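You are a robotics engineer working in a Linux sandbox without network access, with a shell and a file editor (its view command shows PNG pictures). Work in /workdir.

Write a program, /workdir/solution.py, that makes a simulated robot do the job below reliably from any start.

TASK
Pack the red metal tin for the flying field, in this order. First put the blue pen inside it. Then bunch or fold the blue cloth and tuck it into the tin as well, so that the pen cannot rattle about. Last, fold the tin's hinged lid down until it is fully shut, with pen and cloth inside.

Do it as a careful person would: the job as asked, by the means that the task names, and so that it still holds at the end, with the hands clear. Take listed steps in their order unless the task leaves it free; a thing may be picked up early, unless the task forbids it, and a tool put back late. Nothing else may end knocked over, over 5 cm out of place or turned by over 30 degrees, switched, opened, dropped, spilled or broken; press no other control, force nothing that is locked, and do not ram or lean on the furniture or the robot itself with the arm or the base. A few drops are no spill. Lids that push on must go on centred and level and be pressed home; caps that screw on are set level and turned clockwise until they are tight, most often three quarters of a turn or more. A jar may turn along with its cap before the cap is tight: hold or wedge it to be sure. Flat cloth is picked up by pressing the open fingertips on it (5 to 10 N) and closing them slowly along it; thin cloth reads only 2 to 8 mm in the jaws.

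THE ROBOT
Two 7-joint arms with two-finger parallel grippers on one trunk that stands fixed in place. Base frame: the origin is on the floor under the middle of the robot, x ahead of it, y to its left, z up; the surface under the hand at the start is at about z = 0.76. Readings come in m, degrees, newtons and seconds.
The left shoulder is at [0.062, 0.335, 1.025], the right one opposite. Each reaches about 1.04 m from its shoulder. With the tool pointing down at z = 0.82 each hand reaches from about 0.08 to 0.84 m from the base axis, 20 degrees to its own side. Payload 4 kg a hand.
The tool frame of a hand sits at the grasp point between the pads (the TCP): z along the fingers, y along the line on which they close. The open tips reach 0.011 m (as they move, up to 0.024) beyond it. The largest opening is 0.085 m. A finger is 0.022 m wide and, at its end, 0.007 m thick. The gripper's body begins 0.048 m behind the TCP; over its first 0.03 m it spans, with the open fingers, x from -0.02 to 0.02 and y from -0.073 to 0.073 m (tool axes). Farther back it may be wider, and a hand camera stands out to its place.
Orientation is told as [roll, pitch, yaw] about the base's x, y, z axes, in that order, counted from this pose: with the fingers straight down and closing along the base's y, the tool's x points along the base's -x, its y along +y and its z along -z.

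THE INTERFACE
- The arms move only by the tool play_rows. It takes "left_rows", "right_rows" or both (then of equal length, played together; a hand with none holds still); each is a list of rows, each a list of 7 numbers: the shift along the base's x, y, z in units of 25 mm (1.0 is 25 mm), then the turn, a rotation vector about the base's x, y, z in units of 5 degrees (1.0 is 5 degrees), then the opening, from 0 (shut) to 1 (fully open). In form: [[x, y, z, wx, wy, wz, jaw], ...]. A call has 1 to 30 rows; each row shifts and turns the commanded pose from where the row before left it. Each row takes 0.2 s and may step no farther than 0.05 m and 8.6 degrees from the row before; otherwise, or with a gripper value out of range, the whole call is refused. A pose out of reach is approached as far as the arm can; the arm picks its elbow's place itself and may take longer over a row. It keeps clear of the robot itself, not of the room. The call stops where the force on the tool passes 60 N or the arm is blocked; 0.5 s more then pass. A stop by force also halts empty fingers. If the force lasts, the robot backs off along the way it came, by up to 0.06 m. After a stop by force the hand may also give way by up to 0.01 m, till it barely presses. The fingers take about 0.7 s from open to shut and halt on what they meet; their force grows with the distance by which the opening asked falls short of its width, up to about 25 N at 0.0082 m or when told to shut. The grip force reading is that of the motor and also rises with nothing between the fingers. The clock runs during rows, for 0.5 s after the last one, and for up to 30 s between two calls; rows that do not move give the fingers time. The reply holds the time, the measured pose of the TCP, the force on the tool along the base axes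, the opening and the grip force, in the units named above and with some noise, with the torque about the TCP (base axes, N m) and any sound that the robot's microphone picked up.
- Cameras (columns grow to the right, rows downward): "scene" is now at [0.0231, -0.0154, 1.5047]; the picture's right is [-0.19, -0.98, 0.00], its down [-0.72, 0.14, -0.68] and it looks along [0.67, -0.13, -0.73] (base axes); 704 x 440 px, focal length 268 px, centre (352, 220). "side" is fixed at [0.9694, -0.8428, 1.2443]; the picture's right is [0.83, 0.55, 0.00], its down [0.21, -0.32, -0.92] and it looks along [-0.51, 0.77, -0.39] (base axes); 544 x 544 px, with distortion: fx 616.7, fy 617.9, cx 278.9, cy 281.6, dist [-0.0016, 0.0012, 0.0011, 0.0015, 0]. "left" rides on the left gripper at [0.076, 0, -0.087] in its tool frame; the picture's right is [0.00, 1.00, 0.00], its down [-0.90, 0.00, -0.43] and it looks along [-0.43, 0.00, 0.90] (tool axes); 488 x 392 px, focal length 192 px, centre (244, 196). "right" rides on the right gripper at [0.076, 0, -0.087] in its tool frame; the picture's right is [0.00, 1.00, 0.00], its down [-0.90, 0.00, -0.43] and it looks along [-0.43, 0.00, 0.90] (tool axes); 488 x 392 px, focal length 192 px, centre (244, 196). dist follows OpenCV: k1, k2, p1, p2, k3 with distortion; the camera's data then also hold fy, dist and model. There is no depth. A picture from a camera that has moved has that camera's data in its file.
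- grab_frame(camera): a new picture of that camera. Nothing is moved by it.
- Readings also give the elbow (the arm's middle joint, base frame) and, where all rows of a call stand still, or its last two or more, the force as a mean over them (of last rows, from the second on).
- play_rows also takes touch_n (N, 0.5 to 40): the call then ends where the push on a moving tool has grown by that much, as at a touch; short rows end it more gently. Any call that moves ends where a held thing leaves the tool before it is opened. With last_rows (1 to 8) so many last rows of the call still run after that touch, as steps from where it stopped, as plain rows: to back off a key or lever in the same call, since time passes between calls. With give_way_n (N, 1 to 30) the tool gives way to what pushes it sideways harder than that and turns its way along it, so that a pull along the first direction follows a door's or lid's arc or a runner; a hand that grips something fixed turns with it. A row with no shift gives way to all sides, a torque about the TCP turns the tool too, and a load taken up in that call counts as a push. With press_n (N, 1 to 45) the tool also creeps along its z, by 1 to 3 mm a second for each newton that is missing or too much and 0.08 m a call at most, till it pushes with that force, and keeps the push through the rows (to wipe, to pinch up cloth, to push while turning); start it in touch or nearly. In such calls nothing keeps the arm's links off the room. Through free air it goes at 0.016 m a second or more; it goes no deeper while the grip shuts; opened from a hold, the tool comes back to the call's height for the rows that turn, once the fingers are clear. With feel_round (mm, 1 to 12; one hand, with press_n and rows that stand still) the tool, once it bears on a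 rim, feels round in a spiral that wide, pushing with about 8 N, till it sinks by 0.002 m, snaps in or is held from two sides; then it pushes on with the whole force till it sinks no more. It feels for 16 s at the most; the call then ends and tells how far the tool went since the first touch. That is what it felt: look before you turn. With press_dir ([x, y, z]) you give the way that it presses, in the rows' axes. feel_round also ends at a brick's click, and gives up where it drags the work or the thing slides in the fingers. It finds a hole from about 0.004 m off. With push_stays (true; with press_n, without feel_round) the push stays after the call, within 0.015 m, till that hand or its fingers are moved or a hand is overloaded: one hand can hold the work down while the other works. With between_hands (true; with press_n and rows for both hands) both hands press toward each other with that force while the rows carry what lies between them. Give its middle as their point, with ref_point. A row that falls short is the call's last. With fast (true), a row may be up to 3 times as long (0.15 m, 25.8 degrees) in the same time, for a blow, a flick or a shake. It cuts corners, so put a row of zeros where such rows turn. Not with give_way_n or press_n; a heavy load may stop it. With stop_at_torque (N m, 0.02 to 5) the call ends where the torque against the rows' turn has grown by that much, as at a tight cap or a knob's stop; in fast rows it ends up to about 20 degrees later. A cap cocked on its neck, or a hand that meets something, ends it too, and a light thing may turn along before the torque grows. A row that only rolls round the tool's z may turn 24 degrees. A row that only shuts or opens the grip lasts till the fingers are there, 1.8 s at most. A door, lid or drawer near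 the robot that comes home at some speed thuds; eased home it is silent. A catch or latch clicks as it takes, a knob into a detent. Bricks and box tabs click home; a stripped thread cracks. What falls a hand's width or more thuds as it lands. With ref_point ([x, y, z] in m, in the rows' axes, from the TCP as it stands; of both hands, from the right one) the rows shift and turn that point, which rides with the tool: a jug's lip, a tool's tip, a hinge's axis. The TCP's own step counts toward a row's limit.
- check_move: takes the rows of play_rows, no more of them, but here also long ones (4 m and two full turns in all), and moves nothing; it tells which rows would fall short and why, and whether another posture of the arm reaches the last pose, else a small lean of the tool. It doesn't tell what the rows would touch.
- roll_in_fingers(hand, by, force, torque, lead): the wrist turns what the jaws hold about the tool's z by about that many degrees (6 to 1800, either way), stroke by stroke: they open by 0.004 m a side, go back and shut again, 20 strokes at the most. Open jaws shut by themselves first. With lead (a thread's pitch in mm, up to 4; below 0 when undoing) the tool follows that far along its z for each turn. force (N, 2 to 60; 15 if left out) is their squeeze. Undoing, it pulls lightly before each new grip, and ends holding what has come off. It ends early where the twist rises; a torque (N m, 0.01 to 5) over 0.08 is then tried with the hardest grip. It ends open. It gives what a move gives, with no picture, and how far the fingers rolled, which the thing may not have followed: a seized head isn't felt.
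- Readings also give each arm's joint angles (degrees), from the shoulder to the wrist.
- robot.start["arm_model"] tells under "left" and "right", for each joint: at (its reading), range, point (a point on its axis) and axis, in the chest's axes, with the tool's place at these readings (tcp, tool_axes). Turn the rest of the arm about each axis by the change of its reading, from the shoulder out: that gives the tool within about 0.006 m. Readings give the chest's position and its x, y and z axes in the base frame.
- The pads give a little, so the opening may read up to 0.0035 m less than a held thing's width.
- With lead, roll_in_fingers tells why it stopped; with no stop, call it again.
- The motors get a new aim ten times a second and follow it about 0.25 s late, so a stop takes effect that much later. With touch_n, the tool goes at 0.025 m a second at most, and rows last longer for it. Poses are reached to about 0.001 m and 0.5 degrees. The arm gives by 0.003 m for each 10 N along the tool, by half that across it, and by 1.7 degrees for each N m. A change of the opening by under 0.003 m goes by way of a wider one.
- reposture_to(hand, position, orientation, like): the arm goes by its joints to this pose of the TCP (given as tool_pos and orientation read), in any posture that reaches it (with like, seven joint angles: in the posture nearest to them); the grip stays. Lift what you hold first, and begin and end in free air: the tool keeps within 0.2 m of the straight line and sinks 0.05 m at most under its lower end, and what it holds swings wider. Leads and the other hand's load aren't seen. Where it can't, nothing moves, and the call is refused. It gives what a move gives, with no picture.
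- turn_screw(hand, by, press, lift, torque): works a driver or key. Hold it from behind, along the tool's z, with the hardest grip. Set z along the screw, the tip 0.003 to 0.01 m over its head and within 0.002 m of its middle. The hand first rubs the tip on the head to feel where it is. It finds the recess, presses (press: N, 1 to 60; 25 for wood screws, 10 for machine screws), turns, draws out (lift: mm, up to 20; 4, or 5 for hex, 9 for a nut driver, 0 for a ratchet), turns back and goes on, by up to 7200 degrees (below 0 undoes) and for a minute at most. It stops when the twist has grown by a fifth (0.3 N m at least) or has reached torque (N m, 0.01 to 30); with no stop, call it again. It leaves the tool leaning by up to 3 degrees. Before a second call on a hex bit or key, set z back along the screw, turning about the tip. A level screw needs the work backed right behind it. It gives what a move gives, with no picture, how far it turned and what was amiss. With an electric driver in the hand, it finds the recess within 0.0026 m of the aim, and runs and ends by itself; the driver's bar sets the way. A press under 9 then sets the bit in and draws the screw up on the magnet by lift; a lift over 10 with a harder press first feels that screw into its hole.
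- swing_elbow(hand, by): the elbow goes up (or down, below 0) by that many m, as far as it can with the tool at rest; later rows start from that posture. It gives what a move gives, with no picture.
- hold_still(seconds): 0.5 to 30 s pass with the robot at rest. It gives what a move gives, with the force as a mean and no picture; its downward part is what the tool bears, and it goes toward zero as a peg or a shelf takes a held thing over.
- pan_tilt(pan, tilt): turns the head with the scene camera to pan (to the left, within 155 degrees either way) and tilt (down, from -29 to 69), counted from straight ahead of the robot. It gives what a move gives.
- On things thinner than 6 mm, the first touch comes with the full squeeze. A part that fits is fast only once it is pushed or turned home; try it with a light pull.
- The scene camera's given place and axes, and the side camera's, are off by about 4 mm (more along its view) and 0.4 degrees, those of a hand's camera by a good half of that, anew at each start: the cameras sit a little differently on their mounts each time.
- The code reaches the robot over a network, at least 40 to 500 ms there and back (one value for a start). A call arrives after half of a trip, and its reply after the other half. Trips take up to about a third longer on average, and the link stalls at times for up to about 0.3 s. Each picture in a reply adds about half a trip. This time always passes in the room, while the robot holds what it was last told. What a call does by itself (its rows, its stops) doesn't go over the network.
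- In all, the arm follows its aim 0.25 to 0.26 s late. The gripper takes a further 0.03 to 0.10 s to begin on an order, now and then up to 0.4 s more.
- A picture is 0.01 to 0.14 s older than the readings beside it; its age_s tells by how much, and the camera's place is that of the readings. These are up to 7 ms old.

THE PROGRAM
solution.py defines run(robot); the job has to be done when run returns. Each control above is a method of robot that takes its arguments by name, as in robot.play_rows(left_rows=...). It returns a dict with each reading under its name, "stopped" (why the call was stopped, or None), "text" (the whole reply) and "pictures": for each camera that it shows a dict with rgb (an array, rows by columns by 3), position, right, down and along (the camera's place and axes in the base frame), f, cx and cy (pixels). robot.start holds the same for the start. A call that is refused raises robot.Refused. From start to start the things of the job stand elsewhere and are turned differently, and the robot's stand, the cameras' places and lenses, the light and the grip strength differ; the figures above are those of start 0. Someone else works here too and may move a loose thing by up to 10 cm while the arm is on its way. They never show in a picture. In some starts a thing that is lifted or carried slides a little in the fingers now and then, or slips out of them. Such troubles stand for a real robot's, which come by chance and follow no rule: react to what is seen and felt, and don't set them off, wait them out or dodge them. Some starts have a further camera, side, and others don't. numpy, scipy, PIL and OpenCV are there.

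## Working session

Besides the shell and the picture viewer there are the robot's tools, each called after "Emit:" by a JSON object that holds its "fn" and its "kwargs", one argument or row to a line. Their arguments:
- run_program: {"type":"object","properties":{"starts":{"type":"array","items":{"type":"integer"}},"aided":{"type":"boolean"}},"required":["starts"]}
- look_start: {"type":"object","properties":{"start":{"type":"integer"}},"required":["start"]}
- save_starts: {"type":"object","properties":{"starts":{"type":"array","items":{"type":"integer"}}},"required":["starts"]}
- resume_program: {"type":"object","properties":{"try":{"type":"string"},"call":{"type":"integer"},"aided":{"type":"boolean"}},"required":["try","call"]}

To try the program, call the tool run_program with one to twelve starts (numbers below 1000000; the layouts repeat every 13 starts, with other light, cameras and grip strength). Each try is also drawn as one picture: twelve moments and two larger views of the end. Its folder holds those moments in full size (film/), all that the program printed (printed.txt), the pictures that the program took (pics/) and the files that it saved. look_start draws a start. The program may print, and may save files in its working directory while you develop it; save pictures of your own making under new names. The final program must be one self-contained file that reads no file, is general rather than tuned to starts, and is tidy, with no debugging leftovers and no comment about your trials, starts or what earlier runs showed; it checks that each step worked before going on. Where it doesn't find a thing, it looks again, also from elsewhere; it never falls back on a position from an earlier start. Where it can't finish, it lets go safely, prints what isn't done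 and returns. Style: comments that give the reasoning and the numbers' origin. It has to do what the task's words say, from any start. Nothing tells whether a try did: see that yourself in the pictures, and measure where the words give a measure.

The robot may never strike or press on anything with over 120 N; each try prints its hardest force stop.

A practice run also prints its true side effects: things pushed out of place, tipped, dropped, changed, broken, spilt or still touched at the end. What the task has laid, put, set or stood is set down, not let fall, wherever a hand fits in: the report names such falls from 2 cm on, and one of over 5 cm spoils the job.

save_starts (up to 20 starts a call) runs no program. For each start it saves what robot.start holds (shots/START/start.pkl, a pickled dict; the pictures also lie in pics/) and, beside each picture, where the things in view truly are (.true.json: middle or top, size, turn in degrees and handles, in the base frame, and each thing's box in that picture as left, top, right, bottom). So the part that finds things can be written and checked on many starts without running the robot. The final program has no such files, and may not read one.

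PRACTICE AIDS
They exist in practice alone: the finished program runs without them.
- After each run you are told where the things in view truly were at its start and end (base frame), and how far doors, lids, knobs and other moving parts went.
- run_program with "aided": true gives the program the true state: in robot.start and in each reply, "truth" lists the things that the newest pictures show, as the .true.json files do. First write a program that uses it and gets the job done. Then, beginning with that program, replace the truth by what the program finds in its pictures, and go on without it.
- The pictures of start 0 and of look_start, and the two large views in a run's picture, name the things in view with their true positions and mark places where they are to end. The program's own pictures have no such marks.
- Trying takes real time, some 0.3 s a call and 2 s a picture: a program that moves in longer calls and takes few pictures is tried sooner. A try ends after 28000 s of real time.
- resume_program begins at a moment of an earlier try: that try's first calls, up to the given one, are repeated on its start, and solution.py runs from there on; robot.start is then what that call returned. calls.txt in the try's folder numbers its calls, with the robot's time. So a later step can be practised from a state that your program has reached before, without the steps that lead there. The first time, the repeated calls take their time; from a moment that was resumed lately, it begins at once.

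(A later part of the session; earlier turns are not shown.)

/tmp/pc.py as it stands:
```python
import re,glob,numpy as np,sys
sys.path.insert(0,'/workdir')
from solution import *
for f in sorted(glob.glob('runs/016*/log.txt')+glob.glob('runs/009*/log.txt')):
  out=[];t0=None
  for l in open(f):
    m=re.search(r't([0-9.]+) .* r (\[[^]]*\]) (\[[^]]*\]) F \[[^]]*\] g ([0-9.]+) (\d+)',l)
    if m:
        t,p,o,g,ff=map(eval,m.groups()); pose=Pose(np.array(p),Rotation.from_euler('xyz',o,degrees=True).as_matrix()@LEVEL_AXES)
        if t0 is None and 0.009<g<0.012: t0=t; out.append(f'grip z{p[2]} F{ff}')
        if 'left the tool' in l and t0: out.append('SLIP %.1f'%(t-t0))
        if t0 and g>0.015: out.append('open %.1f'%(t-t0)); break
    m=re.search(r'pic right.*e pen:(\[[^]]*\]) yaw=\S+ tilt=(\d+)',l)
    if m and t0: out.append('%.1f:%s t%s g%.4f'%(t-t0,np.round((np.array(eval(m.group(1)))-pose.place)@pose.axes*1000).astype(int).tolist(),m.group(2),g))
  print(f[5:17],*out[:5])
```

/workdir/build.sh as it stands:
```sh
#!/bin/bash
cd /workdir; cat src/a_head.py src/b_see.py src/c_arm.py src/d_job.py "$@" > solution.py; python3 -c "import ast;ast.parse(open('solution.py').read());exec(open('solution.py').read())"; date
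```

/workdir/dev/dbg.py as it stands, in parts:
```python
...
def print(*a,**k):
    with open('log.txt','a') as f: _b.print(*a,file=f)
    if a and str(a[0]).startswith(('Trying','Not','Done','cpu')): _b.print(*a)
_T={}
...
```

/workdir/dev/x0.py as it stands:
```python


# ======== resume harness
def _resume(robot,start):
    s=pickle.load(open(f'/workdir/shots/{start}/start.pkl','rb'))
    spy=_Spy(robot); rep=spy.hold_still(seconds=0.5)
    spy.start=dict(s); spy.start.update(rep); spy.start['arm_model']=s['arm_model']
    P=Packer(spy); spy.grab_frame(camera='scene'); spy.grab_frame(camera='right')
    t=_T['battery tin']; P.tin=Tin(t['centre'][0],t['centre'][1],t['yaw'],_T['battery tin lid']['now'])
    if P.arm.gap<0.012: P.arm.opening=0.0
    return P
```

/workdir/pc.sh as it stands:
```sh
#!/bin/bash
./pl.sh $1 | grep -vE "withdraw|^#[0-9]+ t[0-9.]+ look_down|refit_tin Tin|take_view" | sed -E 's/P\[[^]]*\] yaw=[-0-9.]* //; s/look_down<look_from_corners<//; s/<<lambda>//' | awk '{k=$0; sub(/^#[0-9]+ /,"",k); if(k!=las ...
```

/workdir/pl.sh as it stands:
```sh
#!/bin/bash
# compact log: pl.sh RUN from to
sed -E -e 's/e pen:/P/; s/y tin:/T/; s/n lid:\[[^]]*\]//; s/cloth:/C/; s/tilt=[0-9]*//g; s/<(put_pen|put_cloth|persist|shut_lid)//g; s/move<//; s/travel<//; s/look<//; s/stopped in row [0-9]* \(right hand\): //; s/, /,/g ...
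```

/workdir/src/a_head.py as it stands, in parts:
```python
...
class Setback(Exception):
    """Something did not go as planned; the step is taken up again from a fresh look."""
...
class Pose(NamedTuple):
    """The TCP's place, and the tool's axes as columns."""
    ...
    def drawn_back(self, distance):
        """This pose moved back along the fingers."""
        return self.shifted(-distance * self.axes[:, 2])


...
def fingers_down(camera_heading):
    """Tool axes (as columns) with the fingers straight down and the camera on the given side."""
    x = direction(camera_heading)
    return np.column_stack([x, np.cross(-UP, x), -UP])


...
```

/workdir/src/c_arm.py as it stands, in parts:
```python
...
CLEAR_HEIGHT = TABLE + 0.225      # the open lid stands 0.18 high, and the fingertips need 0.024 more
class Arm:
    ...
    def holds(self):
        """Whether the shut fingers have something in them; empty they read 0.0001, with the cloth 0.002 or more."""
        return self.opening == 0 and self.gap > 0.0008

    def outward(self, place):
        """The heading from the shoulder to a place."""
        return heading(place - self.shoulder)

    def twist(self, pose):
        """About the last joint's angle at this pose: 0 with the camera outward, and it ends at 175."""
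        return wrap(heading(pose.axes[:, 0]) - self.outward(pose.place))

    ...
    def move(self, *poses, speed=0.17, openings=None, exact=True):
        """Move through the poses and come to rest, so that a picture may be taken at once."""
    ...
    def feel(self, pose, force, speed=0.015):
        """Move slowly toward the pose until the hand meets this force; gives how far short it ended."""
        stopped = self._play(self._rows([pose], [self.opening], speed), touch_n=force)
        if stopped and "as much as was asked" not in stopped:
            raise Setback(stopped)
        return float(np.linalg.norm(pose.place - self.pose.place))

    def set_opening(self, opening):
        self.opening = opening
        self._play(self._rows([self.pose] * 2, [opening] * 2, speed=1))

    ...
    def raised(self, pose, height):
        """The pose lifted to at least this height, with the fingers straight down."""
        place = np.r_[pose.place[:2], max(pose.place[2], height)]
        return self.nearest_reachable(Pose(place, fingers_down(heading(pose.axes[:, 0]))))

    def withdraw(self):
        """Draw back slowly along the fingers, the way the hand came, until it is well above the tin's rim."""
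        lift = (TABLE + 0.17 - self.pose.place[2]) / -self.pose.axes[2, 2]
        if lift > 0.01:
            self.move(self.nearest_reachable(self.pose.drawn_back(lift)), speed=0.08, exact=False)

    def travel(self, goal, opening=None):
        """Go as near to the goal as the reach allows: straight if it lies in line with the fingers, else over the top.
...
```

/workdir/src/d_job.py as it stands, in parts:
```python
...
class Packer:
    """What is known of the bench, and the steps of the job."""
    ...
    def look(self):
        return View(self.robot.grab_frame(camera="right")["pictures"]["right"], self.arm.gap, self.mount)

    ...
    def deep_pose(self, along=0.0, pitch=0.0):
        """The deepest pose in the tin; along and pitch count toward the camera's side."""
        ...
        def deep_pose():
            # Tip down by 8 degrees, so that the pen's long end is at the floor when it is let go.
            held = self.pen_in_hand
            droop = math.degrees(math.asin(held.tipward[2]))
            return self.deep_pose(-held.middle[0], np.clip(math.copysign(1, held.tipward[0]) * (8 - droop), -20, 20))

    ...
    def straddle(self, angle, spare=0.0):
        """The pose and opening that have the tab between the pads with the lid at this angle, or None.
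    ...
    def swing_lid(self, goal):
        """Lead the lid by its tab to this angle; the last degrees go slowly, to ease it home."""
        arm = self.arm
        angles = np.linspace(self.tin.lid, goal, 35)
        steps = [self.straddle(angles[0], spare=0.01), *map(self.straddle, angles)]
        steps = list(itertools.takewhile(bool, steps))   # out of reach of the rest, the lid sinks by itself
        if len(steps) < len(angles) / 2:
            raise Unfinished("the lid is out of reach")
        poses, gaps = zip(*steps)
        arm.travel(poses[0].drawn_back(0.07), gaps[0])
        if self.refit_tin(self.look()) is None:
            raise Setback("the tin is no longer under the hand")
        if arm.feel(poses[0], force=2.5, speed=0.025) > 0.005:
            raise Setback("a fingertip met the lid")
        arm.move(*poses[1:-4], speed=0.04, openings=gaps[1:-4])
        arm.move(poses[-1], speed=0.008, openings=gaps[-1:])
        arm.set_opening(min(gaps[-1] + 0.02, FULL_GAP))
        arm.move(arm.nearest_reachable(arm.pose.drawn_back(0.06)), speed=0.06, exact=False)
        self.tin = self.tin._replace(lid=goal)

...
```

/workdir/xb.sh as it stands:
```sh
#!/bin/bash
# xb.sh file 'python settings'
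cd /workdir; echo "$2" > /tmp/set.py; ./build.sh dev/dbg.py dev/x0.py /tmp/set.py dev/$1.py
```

Emit:
{"fn": "run_program", "kwargs": {
  "starts": [5,8,2,7],
  "aided": true
}}

```text
start 5: the program ran to its end; ended at 208 s after 75 calls; force stops 0; side effects: none; picture: runs/023_start5/film.png
truly, at the start (base frame, m): blue pen middle [0.809, -0.301, 0.765], turned -163.0 degrees; battery tin middle [0.426, -0.068, 0.793], turned 104.0 degrees; lint-free cloth middle [0.402, -0.377, 0.761]; battery tin lid middle [0.366, -0.083, 0.878], turned to 102.0 degrees (shut 0.0, open 102.0); third propeller nut middle [0.578, -0.505, 0.869], turned -90.0 degrees; third motor middle [0.578, -0.505, 0.834], turned to 0.0 degrees (shut 0.0, open 360.0); bench scale tare button middle [0.566, 0.166, 0.779], slid to -0.0 (shut 0.0, open 0.002); usb supply plug middle [0.63, -0.19, 0.783], turned -90.0 degrees; servo tester mains plug middle [0.685, 0.06, 0.785], turned -90.0 degrees
truly, at the end (base frame, m): blue pen middle [0.407, -0.07, 0.768], turned -75.0 degrees; battery tin middle [0.424, -0.069, 0.793], turned 103.0 degrees; lint-free cloth middle [0.418, -0.065, 0.776]; battery tin lid middle [0.429, -0.068, 0.828], turned to -0.0 degrees (shut 0.0, open 102.0); bench scale tare button middle [0.566, 0.166, 0.779], slid to -0.0 (shut 0.0, open 0.002)
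truly, parts that move: battery tin lid turns from 0 (shut) to 102 (open) degrees: 102 at the start, -0 to 102 on the way, -0 at the end; third motor turns from 0 (shut) to 360 (open) degrees: 0 at the start, 0 to 0 on the way, 0 at the end; bench scale tare button slides from 0 (shut) to 2 (open) mm: -0 at the start, -0 to -0 on the way, -0 at the end; notebook cover turns from 0 (shut) to 180 (open) degrees: -0 at the start, -0 to -0 on the way, -0 at the end; second motor turns from 0 (shut) to 360 (open) degrees: 0 at the start, 0 to 0 on the way, 0 at the end; servo tester knob turns from 0 (shut) to 180 (open) degrees: 90 at the start, 90 to 90 on the way, 90 at the end; servo tester switch turns from -22 (shut) to 22 (open) degrees: -22 at the start, -22 to -22 on the way, -22 at the end; top drawer unit drawer slides from 0 (shut) to 455 (open) mm: 0 at the start, 0 to 0 on the way, 0 at the end
Done: the pen and the cloth are in the tin, and its lid is shut.
cpu 3.426527115

start 8: the program ran to its end; ended at 160 s after 69 calls; force stops 0; side effects: none; picture: runs/023_start8/film.png
truly, at the start (base frame, m): blue pen middle [0.808, -0.351, 0.765], turned -163.0 degrees; battery tin middle [0.394, -0.187, 0.793], turned 82.0 degrees; lint-free cloth middle [0.402, -0.427, 0.761]; battery tin lid middle [0.333, -0.179, 0.878], turned to 102.0 degrees (shut 0.0, open 102.0); third propeller nut middle [0.578, -0.555, 0.869], turned -90.0 degrees; third motor middle [0.578, -0.555, 0.834], turned to 0.0 degrees (shut 0.0, open 360.0); radio module middle [0.669, -0.705, 0.844], turned -40.0 degrees; drone power socket middle [0.715, -0.612, 0.828], turned -6.0 degrees; yellow battery power plug middle [0.717, -0.591, 0.825], turned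 -6.0 degrees; gyro board middle [0.742, -0.667, 0.837], turned -40.0 degrees; drone return lead middle [0.722, -0.648, 0.806]; bench scale tare button middle [0.566, 0.116, 0.779], slid to -0.0 (shut 0.0, open 0.002); black battery lead middle [0.734, -0.531, 0.803]; fourth propeller nut middle [0.605, -0.872, 0.869], turned -90.0 degrees; red battery lead middle [0.74, -0.53, 0.809]; red drone lead middle [0.728, -0.649, 0.806]
truly, at the end (base frame, m): blue pen middle [0.398, -0.182, 0.768], turned -88.0 degrees; battery tin middle [0.391, -0.187, 0.793], turned 82.0 degrees; lint-free cloth middle [0.389, -0.185, 0.78]; battery tin lid middle [0.396, -0.188, 0.828], turned to -0.0 degrees (shut 0.0, open 102.0); bench scale tare button middle [0.566, 0.116, 0.779], slid to -0.0 (shut 0.0, open 0.002)
truly, parts that move: battery tin lid turns from 0 (shut) to 102 (open) degrees: 102 at the start, -0 to 102 on the way, -0 at the end; third motor turns from 0 (shut) to 360 (open) degrees: 0 at the start, 0 to 0 on the way, 0 at the end; bench scale tare button slides from 0 (shut) to 2 (open) mm: -0 at the start, -0 to -0 on the way, -0 at the end; notebook cover turns from 0 (shut) to 180 (open) degrees: -0 at the start, -0 to -0 on the way, -0 at the end; second motor turns from 0 (shut) to 360 (open) degrees: 0 at the start, 0 to 0 on the way, 0 at the end; top drawer unit drawer slides from 0 (shut) to 455 (open) mm: 0 at the start, 0 to 0 on the way, 0 at the end; servo tester knob turns from 0 (shut) to 180 (open) degrees: 90 at the start, 90 to 90 on the way, 90 at the end
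Trying again: stopped in row 10 (right hand): the held thing left the tool; the commanded pose is now the measured one.
Done: the pen and the cloth are in the tin, and its lid is shut.
cpu 3.1926777150000003

start 2: the program ran to its end; ended at 162 s after 70 calls; force stops 0; side effects: none; picture: runs/023_start2/film.png
truly, at the start (base frame, m): blue pen middle [0.809, -0.251, 0.765], turned -163.0 degrees; battery tin middle [0.452, 0.035, 0.793], turned 163.0 degrees; lint-free cloth middle [0.402, -0.327, 0.761]; battery tin lid middle [0.434, -0.024, 0.878], turned to 102.0 degrees (shut 0.0, open 102.0); bench scale tare button middle [0.566, 0.216, 0.779], slid to -0.0 (shut 0.0, open 0.002); servo tester mains cord middle [0.644, 0.149, 0.77]; servo tester mains plug middle [0.685, 0.11, 0.785], turned -90.0 degrees; cell checker middle [0.675, -0.025, 0.77], turned -78.0 degrees; bench scale middle [0.645, 0.265, 0.769], turned -90.0 degrees; third propeller nut middle [0.578, -0.455, 0.869], turned -90.0 degrees; usb supply plug middle [0.63, -0.14, 0.783], turned -90.0 degrees; third motor middle [0.578, -0.455, 0.834], turned to 0.0 degrees (shut 0.0, open 360.0); servo tester switch middle [0.775, 0.165, 0.791], turned to -22.0 degrees (shut -22.0, open 22.0); servo tester knob middle [0.78, 0.122, 0.786], turned to 90.0 degrees (shut 0.0, open 180.0); servo tester middle [0.78, 0.122, 0.771], turned -90.0 degrees
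truly, at the end (base frame, m): blue pen middle [0.45, 0.018, 0.768], turned 161.0 degrees; battery tin middle [0.452, 0.035, 0.793], turned 163.0 degrees; lint-free cloth middle [0.444, 0.029, 0.777]; battery tin lid middle [0.453, 0.039, 0.828], turned to -0.0 degrees (shut 0.0, open 102.0); bench scale tare button middle [0.566, 0.216, 0.779], slid to -0.0 (shut 0.0, open 0.002)
truly, parts that move: battery tin lid turns from 0 (shut) to 102 (open) degrees: 102 at the start, -0 to 102 on the way, -0 at the end; bench scale tare button slides from 0 (shut) to 2 (open) mm: -0 at the start, -0 to -0 on the way, -0 at the end; third motor turns from 0 (shut) to 360 (open) degrees: 0 at the start, 0 to 0 on the way, 0 at the end; servo tester switch turns from -22 (shut) to 22 (open) degrees: -22 at the start, -22 to -22 on the way, -22 at the end; servo tester knob turns from 0 (shut) to 180 (open) degrees: 90 at the start, 90 to 90 on the way, 90 at the end; notebook cover turns from 0 (shut) to 180 (open) degrees: -0 at the start, -0 to -0 on the way, -0 at the end; top drawer unit drawer slides from 0 (shut) to 455 (open) mm: 0 at the start, 0 to 0 on the way, 0 at the end
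Done: the pen and the cloth are in the tin, and its lid is shut.
cpu 3.209373074

start 7: the program ran to its end; ended at 163 s after 74 calls; force stops 0; side effects: none; picture: runs/023_start7/film.png
truly, at the start (base frame, m): blue pen middle [0.809, -0.351, 0.765], turned -163.0 degrees; battery tin middle [0.503, -0.16, 0.793], turned 49.0 degrees; lint-free cloth middle [0.402, -0.427, 0.761]; battery tin lid middle [0.456, -0.119, 0.878], turned to 102.0 degrees (shut 0.0, open 102.0); bench scale tare button middle [0.566, 0.116, 0.779], slid to -0.0 (shut 0.0, open 0.002); servo tester mains plug middle [0.685, 0.01, 0.785], turned -90.0 degrees; servo tester mains cord middle [0.644, 0.049, 0.77]; bench scale middle [0.645, 0.165, 0.769], turned -90.0 degrees; third propeller nut middle [0.578, -0.555, 0.869], turned -90.0 degrees; cell checker middle [0.675, -0.125, 0.77], turned -78.0 degrees; servo tester knob middle [0.78, 0.022, 0.786], turned to 90.0 degrees (shut 0.0, open 180.0); third motor middle [0.578, -0.555, 0.834], turned to 0.0 degrees (shut 0.0, open 360.0); servo tester middle [0.78, 0.022, 0.771], turned -90.0 degrees; usb supply plug middle [0.63, -0.24, 0.783], turned -90.0 degrees; fireproof charging mat middle [0.775, -0.105, 0.762], turned -90.0 degrees; balance board lead middle [0.863, -0.017, 0.764]
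truly, at the end (base frame, m): blue pen middle [0.491, -0.147, 0.768], turned -130.0 degrees; battery tin middle [0.503, -0.16, 0.793], turned 49.0 degrees; lint-free cloth middle [0.497, -0.154, 0.779]; battery tin lid middle [0.506, -0.163, 0.828], turned to -0.0 degrees (shut 0.0, open 102.0); servo tester mains plug middle [0.685, 0.01, 0.785], turned -90.0 degrees; servo tester mains cord middle [0.644, 0.049, 0.77]; bench scale tare button middle [0.566, 0.116, 0.779], slid to -0.0 (shut 0.0, open 0.002); cell checker middle [0.675, -0.125, 0.77], turned -78.0 degrees; usb supply plug middle [0.63, -0.24, 0.783], turned -90.0 degrees; servo tester knob middle [0.78, 0.022, 0.786], turned to 90.0 degrees (shut 0.0, open 180.0); bench scale middle [0.645, 0.165, 0.769], turned -90.0 degrees; servo tester middle [0.78, 0.022, 0.771], turned -90.0 degrees; fireproof charging mat middle [0.775, -0.105, 0.762], turned -90.0 degrees
truly, parts that move: battery tin lid turns from 0 (shut) to 102 (open) degrees: 102 at the start, -0 to 102 on the way, -0 at the end; bench scale tare button slides from 0 (shut) to 2 (open) mm: -0 at the start, -0 to -0 on the way, -0 at the end; servo tester knob turns from 0 (shut) to 180 (open) degrees: 90 at the start, 90 to 90 on the way, 90 at the end; third motor turns from 0 (shut) to 360 (open) degrees: 0 at the start, 0 to 0 on the way, 0 at the end; notebook cover turns from 0 (shut) to 180 (open) degrees: -0 at the start, -0 to -0 on the way, -0 at the end; top drawer unit drawer slides from 0 (shut) to 455 (open) mm: 0 at the start, 0 to 0 on the way, 0 at the end; servo tester switch turns from -22 (shut) to 22 (open) degrees: -22 at the start, -22 to -22 on the way, -22 at the end
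Done: the pen and the cloth are in the tin, and its lid is shut.
cpu 3.5256483570000006
```

```bash
cd /workdir; sed -i "s#runs/016\*/log.txt')+glob.glob('runs/009\*/log.txt')#runs/'+sys.argv[1]+'*/log.txt')#" /tmp/pc.py && python3 /tmp/pc.py 023; grep -h "left the tool" runs/0*/log.txt | grep "^#" | cut -c1-200; for s in 5 8 2 7; do echo == $s; ./pc.sh 023_start$s | grep -E "on_rim|tuck|wipe|thud|swing_lid T|gather<" | cut -c1-150; done
```

```text
#25 t62.8 move<enter_tin<lower_pen<put_pen<persist r [0.3949, 0.0734, 0.9863] [-12, -4, 146] F [-0.9, 0.1, -0.1] g 0.0001 21 [33, 26, -21, 88, 5, 56, -88] stopped in row 1 (right hand): the held thing
#26 t58.7 move<travel<set_into_tin<lower_pen<put_pen r [0.3738, -0.1476, 0.9087] [12, -4, -161] F [-0.2, 0.2, 0.1] g 0.0 18 [32, 23, -10, 108, 16, 59, -31] stopped in row 6 (right hand): the held thin
#32 t75.9 feel<set_into_tin<lower_pen<put_pen<persist r [0.4334, -0.0804, 0.8853] [-12, -4, -77] F [0.6, 0.0, -0.6] g 0.0 33 [10, 44, -41, 85, 25, 74, 47] stopped in row 7 (right hand): the held thing
#28 t61.5 feel<set_into_tin<lower_pen<put_pen<persist r [0.4017, -0.204, 0.8708] [-12, -4, -98] F [-0.5, -0.6, 0.5] g 0.0002 29 [3, 31, -22, 104, 9, 59, 53] stopped in row 10 (right hand): the held th
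== 5
#43 t122.7 gather<gather_cloth<pick_cloth r [0.4051,-0.3748,0.7852] [0,0,89] F [-1.3,-0.7,7.6] g 0.0028 44 
 => on_rim (-0.006,) {} None
 => on_rim () {'margin': 0.003} None
#60 swing_lid T[0.425,-0.069,0.793] yaw=103.0 now=102.0 C5,6,16 -85,-7,22 85,-42,13 76,43,3 -92,16,15 top39
 => on_rim () {'margin': 0.004} None
== 8
#37 t84.5 gather<gather_cloth<pick_cloth r [0.4052,-0.4273,0.7851] [0,0,89] F [-1.2,0.8,6.5] g 0.0029 40 
 => on_rim (-0.006,) {} None
 => on_rim () {'margin': 0.003} None
#54 swing_lid T[0.391,-0.187,0.793] yaw=82.0 now=102.0 C2,1,20 78,-43,3 74,42,3 -95,20,3 -75,-26,11 top46
#58 t137.3 swing_lid r [0.4408,-0.1954,0.84] [-35,0,-98] F [0.4,0.3,0.2] g 0.044 0 thud
 => on_rim () {'margin': 0.004} None
== 2
#39 t91.7 gather<gather_cloth<pick_cloth r [0.4031,-0.3255,0.7854] [0,0,-91] F [-0.8,0.6,8.3] g 0.0075 17 
 => on_rim (-0.006,) {} None
 => on_rim () {'margin': 0.003} None
#55 swing_lid T[0.452,0.035,0.793] yaw=163.0 now=102.0 C6,8,17 -53,-40,18 69,-43,3 91,42,17 -86,41,5 top44
#59 t141.1 swing_lid r [0.4651,0.0744,0.8387] [27,0,162] F [-0.3,-0.3,0.8] g 0.0565 0 thud
 => on_rim () {'margin': 0.004} None
== 7
#43 t90.2 gather<gather_cloth<pick_cloth r [0.4049,-0.4247,0.7854] [0,0,89] F [0.3,-0.6,7.5] g 0.0079 12 
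 => on_rim (-0.006,) {} None
 => on_rim () {'margin': 0.003} None
#59 swing_lid T[0.503,-0.16,0.793] yaw=49.0 now=102.0 C1,8,19 70,-42,4 84,40,26 -75,44,3 -61,-43,32 top41
#63 t140.1 swing_lid r [0.5428,-0.1947,0.8392] [-35,0,-131] F [0.3,-0.5,-0.4] g 0.0445 0 thud
 => on_rim () {'margin': 0.004} None
```

```bash
cd /workdir && cat /tmp/pc.py | head -5; sed -i "4s#.*#for f in sorted(glob.glob('runs/'+sys.argv[1]+'*/log.txt')):#" /tmp/pc.py; python3 /tmp/pc.py 023; ./pl.sh 023_start8 | sed -n '24,40p' | cut -c1-170; ls runs | head -30 | tr '\n' ' '
```

```text
import re,glob,numpy as np,sys
sys.path.insert(0,'/workdir')
from solution import *
for f in sorted(glob.glob('runs/'+sys.argv[1]+'*/log.txt')):
  out=[];t0=None
 => pens [Pen(mid [ 0.8076 -0.3518 0.765 ],-162.7,0.98)]
#16 t42.1 pick_pen r [0.7827,-0.3597,0.828] [0,4,-163] F [-0.6,-0.9,-0.1] g 0.0263 0 
#17 pick_pen P[0.808,-0.351,0.765] yaw=-163.0 T[0.394,-0.187,0.793] yaw=82.0 now=102.0 C-237,-41,1 -320,-124,1 -136,-98,1 -157,44,1 -341,18,1 top3
 => pens [Pen(mid [ 0.8065 -0.3521 0.765 ],-162.8,0.99)]
#18 t43.6 pick_pen r [0.784,-0.3599,0.803] [0,4,-163] F [-0.2,-0.7,0.0] g 0.0263 0 
#19 t46.1 feel<pick_pen r [0.7847,-0.3586,0.7845] [0,4,-163] F [0.2,0.0,1.3] g 0.0263 0 TOUCH 
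#20 t47.1 pick_pen r [0.7847,-0.3586,0.7857] [0,4,-163] F [-0.3,0.3,-0.2] g 0.0263 0 
#21 t48.6 set_opening<pick_pen r [0.7847,-0.3586,0.7856] [0,4,-163] F [0.3,0.8,0.0] g 0.0104 40 
#22 t50.2 pick_pen r [0.7822,-0.3582,0.8149] [0,4,-163] F [-0.5,0.8,0.3] g 0.0104 41 
#23 t52.7 withdraw<take_view<watch_tin r [0.761,-0.3617,0.9293] [0,4,-163] F [-0.1,-0.1,-0.2] g 0.0104 41 
#24 t56.6 take_view<watch_tin<hover_over_tin r [0.4204,-0.2002,0.9871] [-12,-4,-97] F [-0.3,-0.1,0.3] g 0.0104 41 
#25 take_view<watch_tin<hover_over_tin<lower_pen P[0.418,-0.178,0.961] yaw=-95.0 T[0.394,-0.187,0.793] yaw=82.0 now=102.0 C-237,-41,1 -320,-124,1 -136,-98,1 -157,44,1 -34
 => refit_tin Tin(0.3919,-0.1868,81.6,100.7) match 0.92
 => see_held_pen Pen(mid [0.0199 0.0002 0.0224],-180.0,1.00)
#26 t58.7 set_into_tin<lower_pen r [0.4091,-0.2031,0.9087] [-12,-4,-98] F [0.0,-0.5,0.3] g 0.0104 41 
#27 set_into_tin<lower_pen P[0.407,-0.181,0.883] yaw=-96.0 T[0.394,-0.187,0.793] yaw=82.0 now=102.0 C-237,-41,1 -320,-124,1 -136,-98,1 -157,44,1 -341,18,1 top3
 => refit_tin Tin(0.3933,-0.1874,81.6,101.8) match 0.96
002_start0 003_start0 004_start0 007_start1 007_start2 008_start1 009_start10 009_start11 009_start2 009_start3 010_start2 011_start3 012_start3 013_start3 014_start3 015_start3 016_start0 016_start4 016_start5 016_start6 016_start7 016_start8 017_start4 017_start5 017_start7 017_start8 018_start4 018_start5 018_start8 019_start5 
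```

```bash
cd /workdir && rm -f log.txt; cat > dev/x5.py <<'E'
def run(robot):
    P=_resume(robot,START); a=P.arm; tin=P.tin
    angles=np.linspace(tin.lid,0,35)
    steps=[P.straddle(angles[0],spare=0.01),*map(P.straddle,angles)]
    poses,gaps=zip(*steps)
    a.travel(poses[0].drawn_back(0.07),gaps[0]); a.feel(poses[0],2.5,speed=0.025)
    last=1
    for k in (8,12,16,22,28,31,32,33,34,35,36):
        a.move(*poses[last:k],speed=0.04 if k<32 else 0.008,openings=gaps[last:k]); last=k
        h=a.readings.get('heard'); P.look()
        _b.print('plan %.1f'%angles[k-2],'lid',_T['battery tin lid']['now'],gaps[k-1],a.readings['right_wrist_force'],h,_T['battery tin']['centre'])
E
./xb.sh x5 'START=7'
```

```text
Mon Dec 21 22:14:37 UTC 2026
```

Emit:
{"fn": "run_program", "kwargs": {
  "starts": [7],
  "aided": true
}}

```text
start 7: the program ran to its end; ended at 33 s after 28 calls; force stops 0; side effects: none; picture: runs/024_start7/film.png
truly, at the start (base frame, m): blue pen middle [0.809, -0.351, 0.765], turned -163.0 degrees; battery tin middle [0.503, -0.16, 0.793], turned 49.0 degrees; lint-free cloth middle [0.402, -0.427, 0.761]; battery tin lid middle [0.456, -0.119, 0.878], turned to 102.0 degrees (shut 0.0, open 102.0); bench scale tare button middle [0.566, 0.116, 0.779], slid to -0.0 (shut 0.0, open 0.002); servo tester mains plug middle [0.685, 0.01, 0.785], turned -90.0 degrees; servo tester mains cord middle [0.644, 0.049, 0.77]; bench scale middle [0.645, 0.165, 0.769], turned -90.0 degrees; third propeller nut middle [0.578, -0.555, 0.869], turned -90.0 degrees; cell checker middle [0.675, -0.125, 0.77], turned -78.0 degrees; servo tester knob middle [0.78, 0.022, 0.786], turned to 90.0 degrees (shut 0.0, open 180.0); third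 motor middle [0.578, -0.555, 0.834], turned to 0.0 degrees (shut 0.0, open 360.0); servo tester middle [0.78, 0.022, 0.771], turned -90.0 degrees; usb supply plug middle [0.63, -0.24, 0.783], turned -90.0 degrees; fireproof charging mat middle [0.775, -0.105, 0.762], turned -90.0 degrees; balance board lead middle [0.863, -0.017, 0.764]
truly, at the end (base frame, m): blue pen middle [0.809, -0.351, 0.765], turned -163.0 degrees; battery tin middle [0.502, -0.159, 0.793], turned 49.0 degrees; lint-free cloth middle [0.402, -0.427, 0.761]; battery tin lid middle [0.506, -0.163, 0.828], turned to -0.0 degrees (shut 0.0, open 102.0); usb supply plug middle [0.63, -0.24, 0.783], turned -90.0 degrees; cell checker middle [0.675, -0.125, 0.77], turned -78.0 degrees; servo tester mains plug middle [0.685, 0.01, 0.785], turned -90.0 degrees; fireproof charging mat middle [0.775, -0.105, 0.762], turned -90.0 degrees; servo tester mains cord middle [0.644, 0.049, 0.77]; notebook cover middle [0.821, -0.237, 0.773], turned to -0.0 degrees (shut 0.0, open 180.0); white notebook middle [0.821, -0.237, 0.766], turned 4.0 degrees; yellow note pad middle [0.741, -0.396, 0.763], turned 73.0 degrees; bench scale tare button middle [0.566, 0.116, 0.779], slid to -0.0 (shut 0.0, open 0.002); servo tester knob middle [0.78, 0.022, 0.786], turned to 90.0 degrees (shut 0.0, open 180.0); servo tester middle [0.78, 0.022, 0.771], turned -90.0 degrees; balance board middle [0.855, -0.1, 0.768], turned -90.0 degrees
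truly, parts that move: battery tin lid turns from 0 (shut) to 102 (open) degrees: 102 at the start, -0 to 102 on the way, -0 at the end; bench scale tare button slides from 0 (shut) to 2 (open) mm: -0 at the start, -0 to -0 on the way, -0 at the end; servo tester knob turns from 0 (shut) to 180 (open) degrees: 90 at the start, 90 to 90 on the way, 90 at the end; third motor turns from 0 (shut) to 360 (open) degrees: 0 at the start, 0 to 0 on the way, 0 at the end; notebook cover turns from 0 (shut) to 180 (open) degrees: -0 at the start, -0 to -0 on the way, -0 at the end; top drawer unit drawer slides from 0 (shut) to 455 (open) mm: 0 at the start, 0 to 0 on the way, 0 at the end
plan 84.0 lid 90.3 0.02 [-0.7, -0.4, 0.5] None [0.503, -0.16, 0.793]
plan 72.0 lid 80.0 0.024 [-0.3, 0.8, 0.1] None [0.503, -0.16, 0.793]
plan 60.0 lid 58.5 0.024 [0.6, -0.8, 0.0] None [0.503, -0.16, 0.793]
plan 42.0 lid 40.6 0.028 [0.9, -0.3, 0.2] None [0.503, -0.16, 0.793]
plan 24.0 lid 23.0 0.032 [-0.1, -1.0, -0.6] None [0.503, -0.16, 0.793]
plan 15.0 lid 13.8 0.036000000000000004 [1.3, -1.0, 0.1] None [0.503, -0.16, 0.793]
plan 12.0 lid 10.7 0.04 [-0.1, -1.0, 0.3] None [0.503, -0.16, 0.793]
plan 9.0 lid 7.3 0.04 [0.8, 0.0, -0.6] None [0.503, -0.16, 0.793]
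plan 6.0 lid 4.6 0.04 [0.2, -0.3, 0.0] None [0.503, -0.16, 0.793]
plan 3.0 lid 1.2 0.044 [2.0, -1.1, -0.2] None [0.503, -0.159, 0.793]
plan 0.0 lid -0.0 0.044 [-0.3, 0.4, 0.8] None [0.502, -0.159, 0.793]
```

```bash
cd /workdir && python3 - <<'E'
def sub(path, old, new):
    s=open(path).read(); assert s.count(old)==1,(path,old[:50],s.count(old)); open(path,'w').write(s.replace(old,new))
A,B,C,D=('src/%s.py'%n for n in('a_head','b_see','c_arm','d_job'))
sub(D,'''        arm.move(*poses[1:-4], speed=0.04, openings=gaps[1:-4])
        arm.move(poses[-1], speed=0.008, openings=gaps[-1:])
''','''        arm.move(*poses[1:-3], speed=0.04, openings=gaps[1:-3])
        arm.move(*poses[-3:], speed=0.004, openings=gaps[-3:])
''')
E
cat > dev/x6.py <<'E'
# drop the pen (or the cloth) once, somewhere along its way
_hov=Packer.hover_over_tin; _state={'n':0}
def _hover(self,deep_pose):
    a=self.arm
    if a.holds() and _state['n']<DROPS and (self.cloth_taken==(WHAT=='cloth')):
        _state['n']+=1
        rng=np.random.default_rng(int(self.tin.x*1e6)); f=rng.uniform(*RANGE)
        a.withdraw()
        s=a.raised(a.pose,CLEAR_HEIGHT+a.hang); e=a.raised(deep_pose().drawn_back(0.19),CLEAR_HEIGHT+a.hang)
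        tw=a.twist(s)+f*(a.twist(e)-a.twist(s)); place=s.place+f*(e.place-s.place)
        a.move(s,Pose(place,fingers_down(a.outward(place)+tw)))
        a.set_opening(0.02); a.set_opening(0.0)
        _b.print('dropped at %.2f'%f,np.round(place,3))
        raise Setback('dropped')
    return _hov(self,deep_pose)
Packer.hover_over_tin=_hover
if WHAT=='pen': Packer.put_cloth=lambda s,a:True
else: Packer.put_pen=lambda s,a:True
if not LID: Packer.shut_lid=lambda s,a:True
E
./xb.sh x6 'WHAT="pen";DROPS=1;RANGE=(0.1,0.9);LID=False'
```

```text
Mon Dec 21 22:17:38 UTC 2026
```

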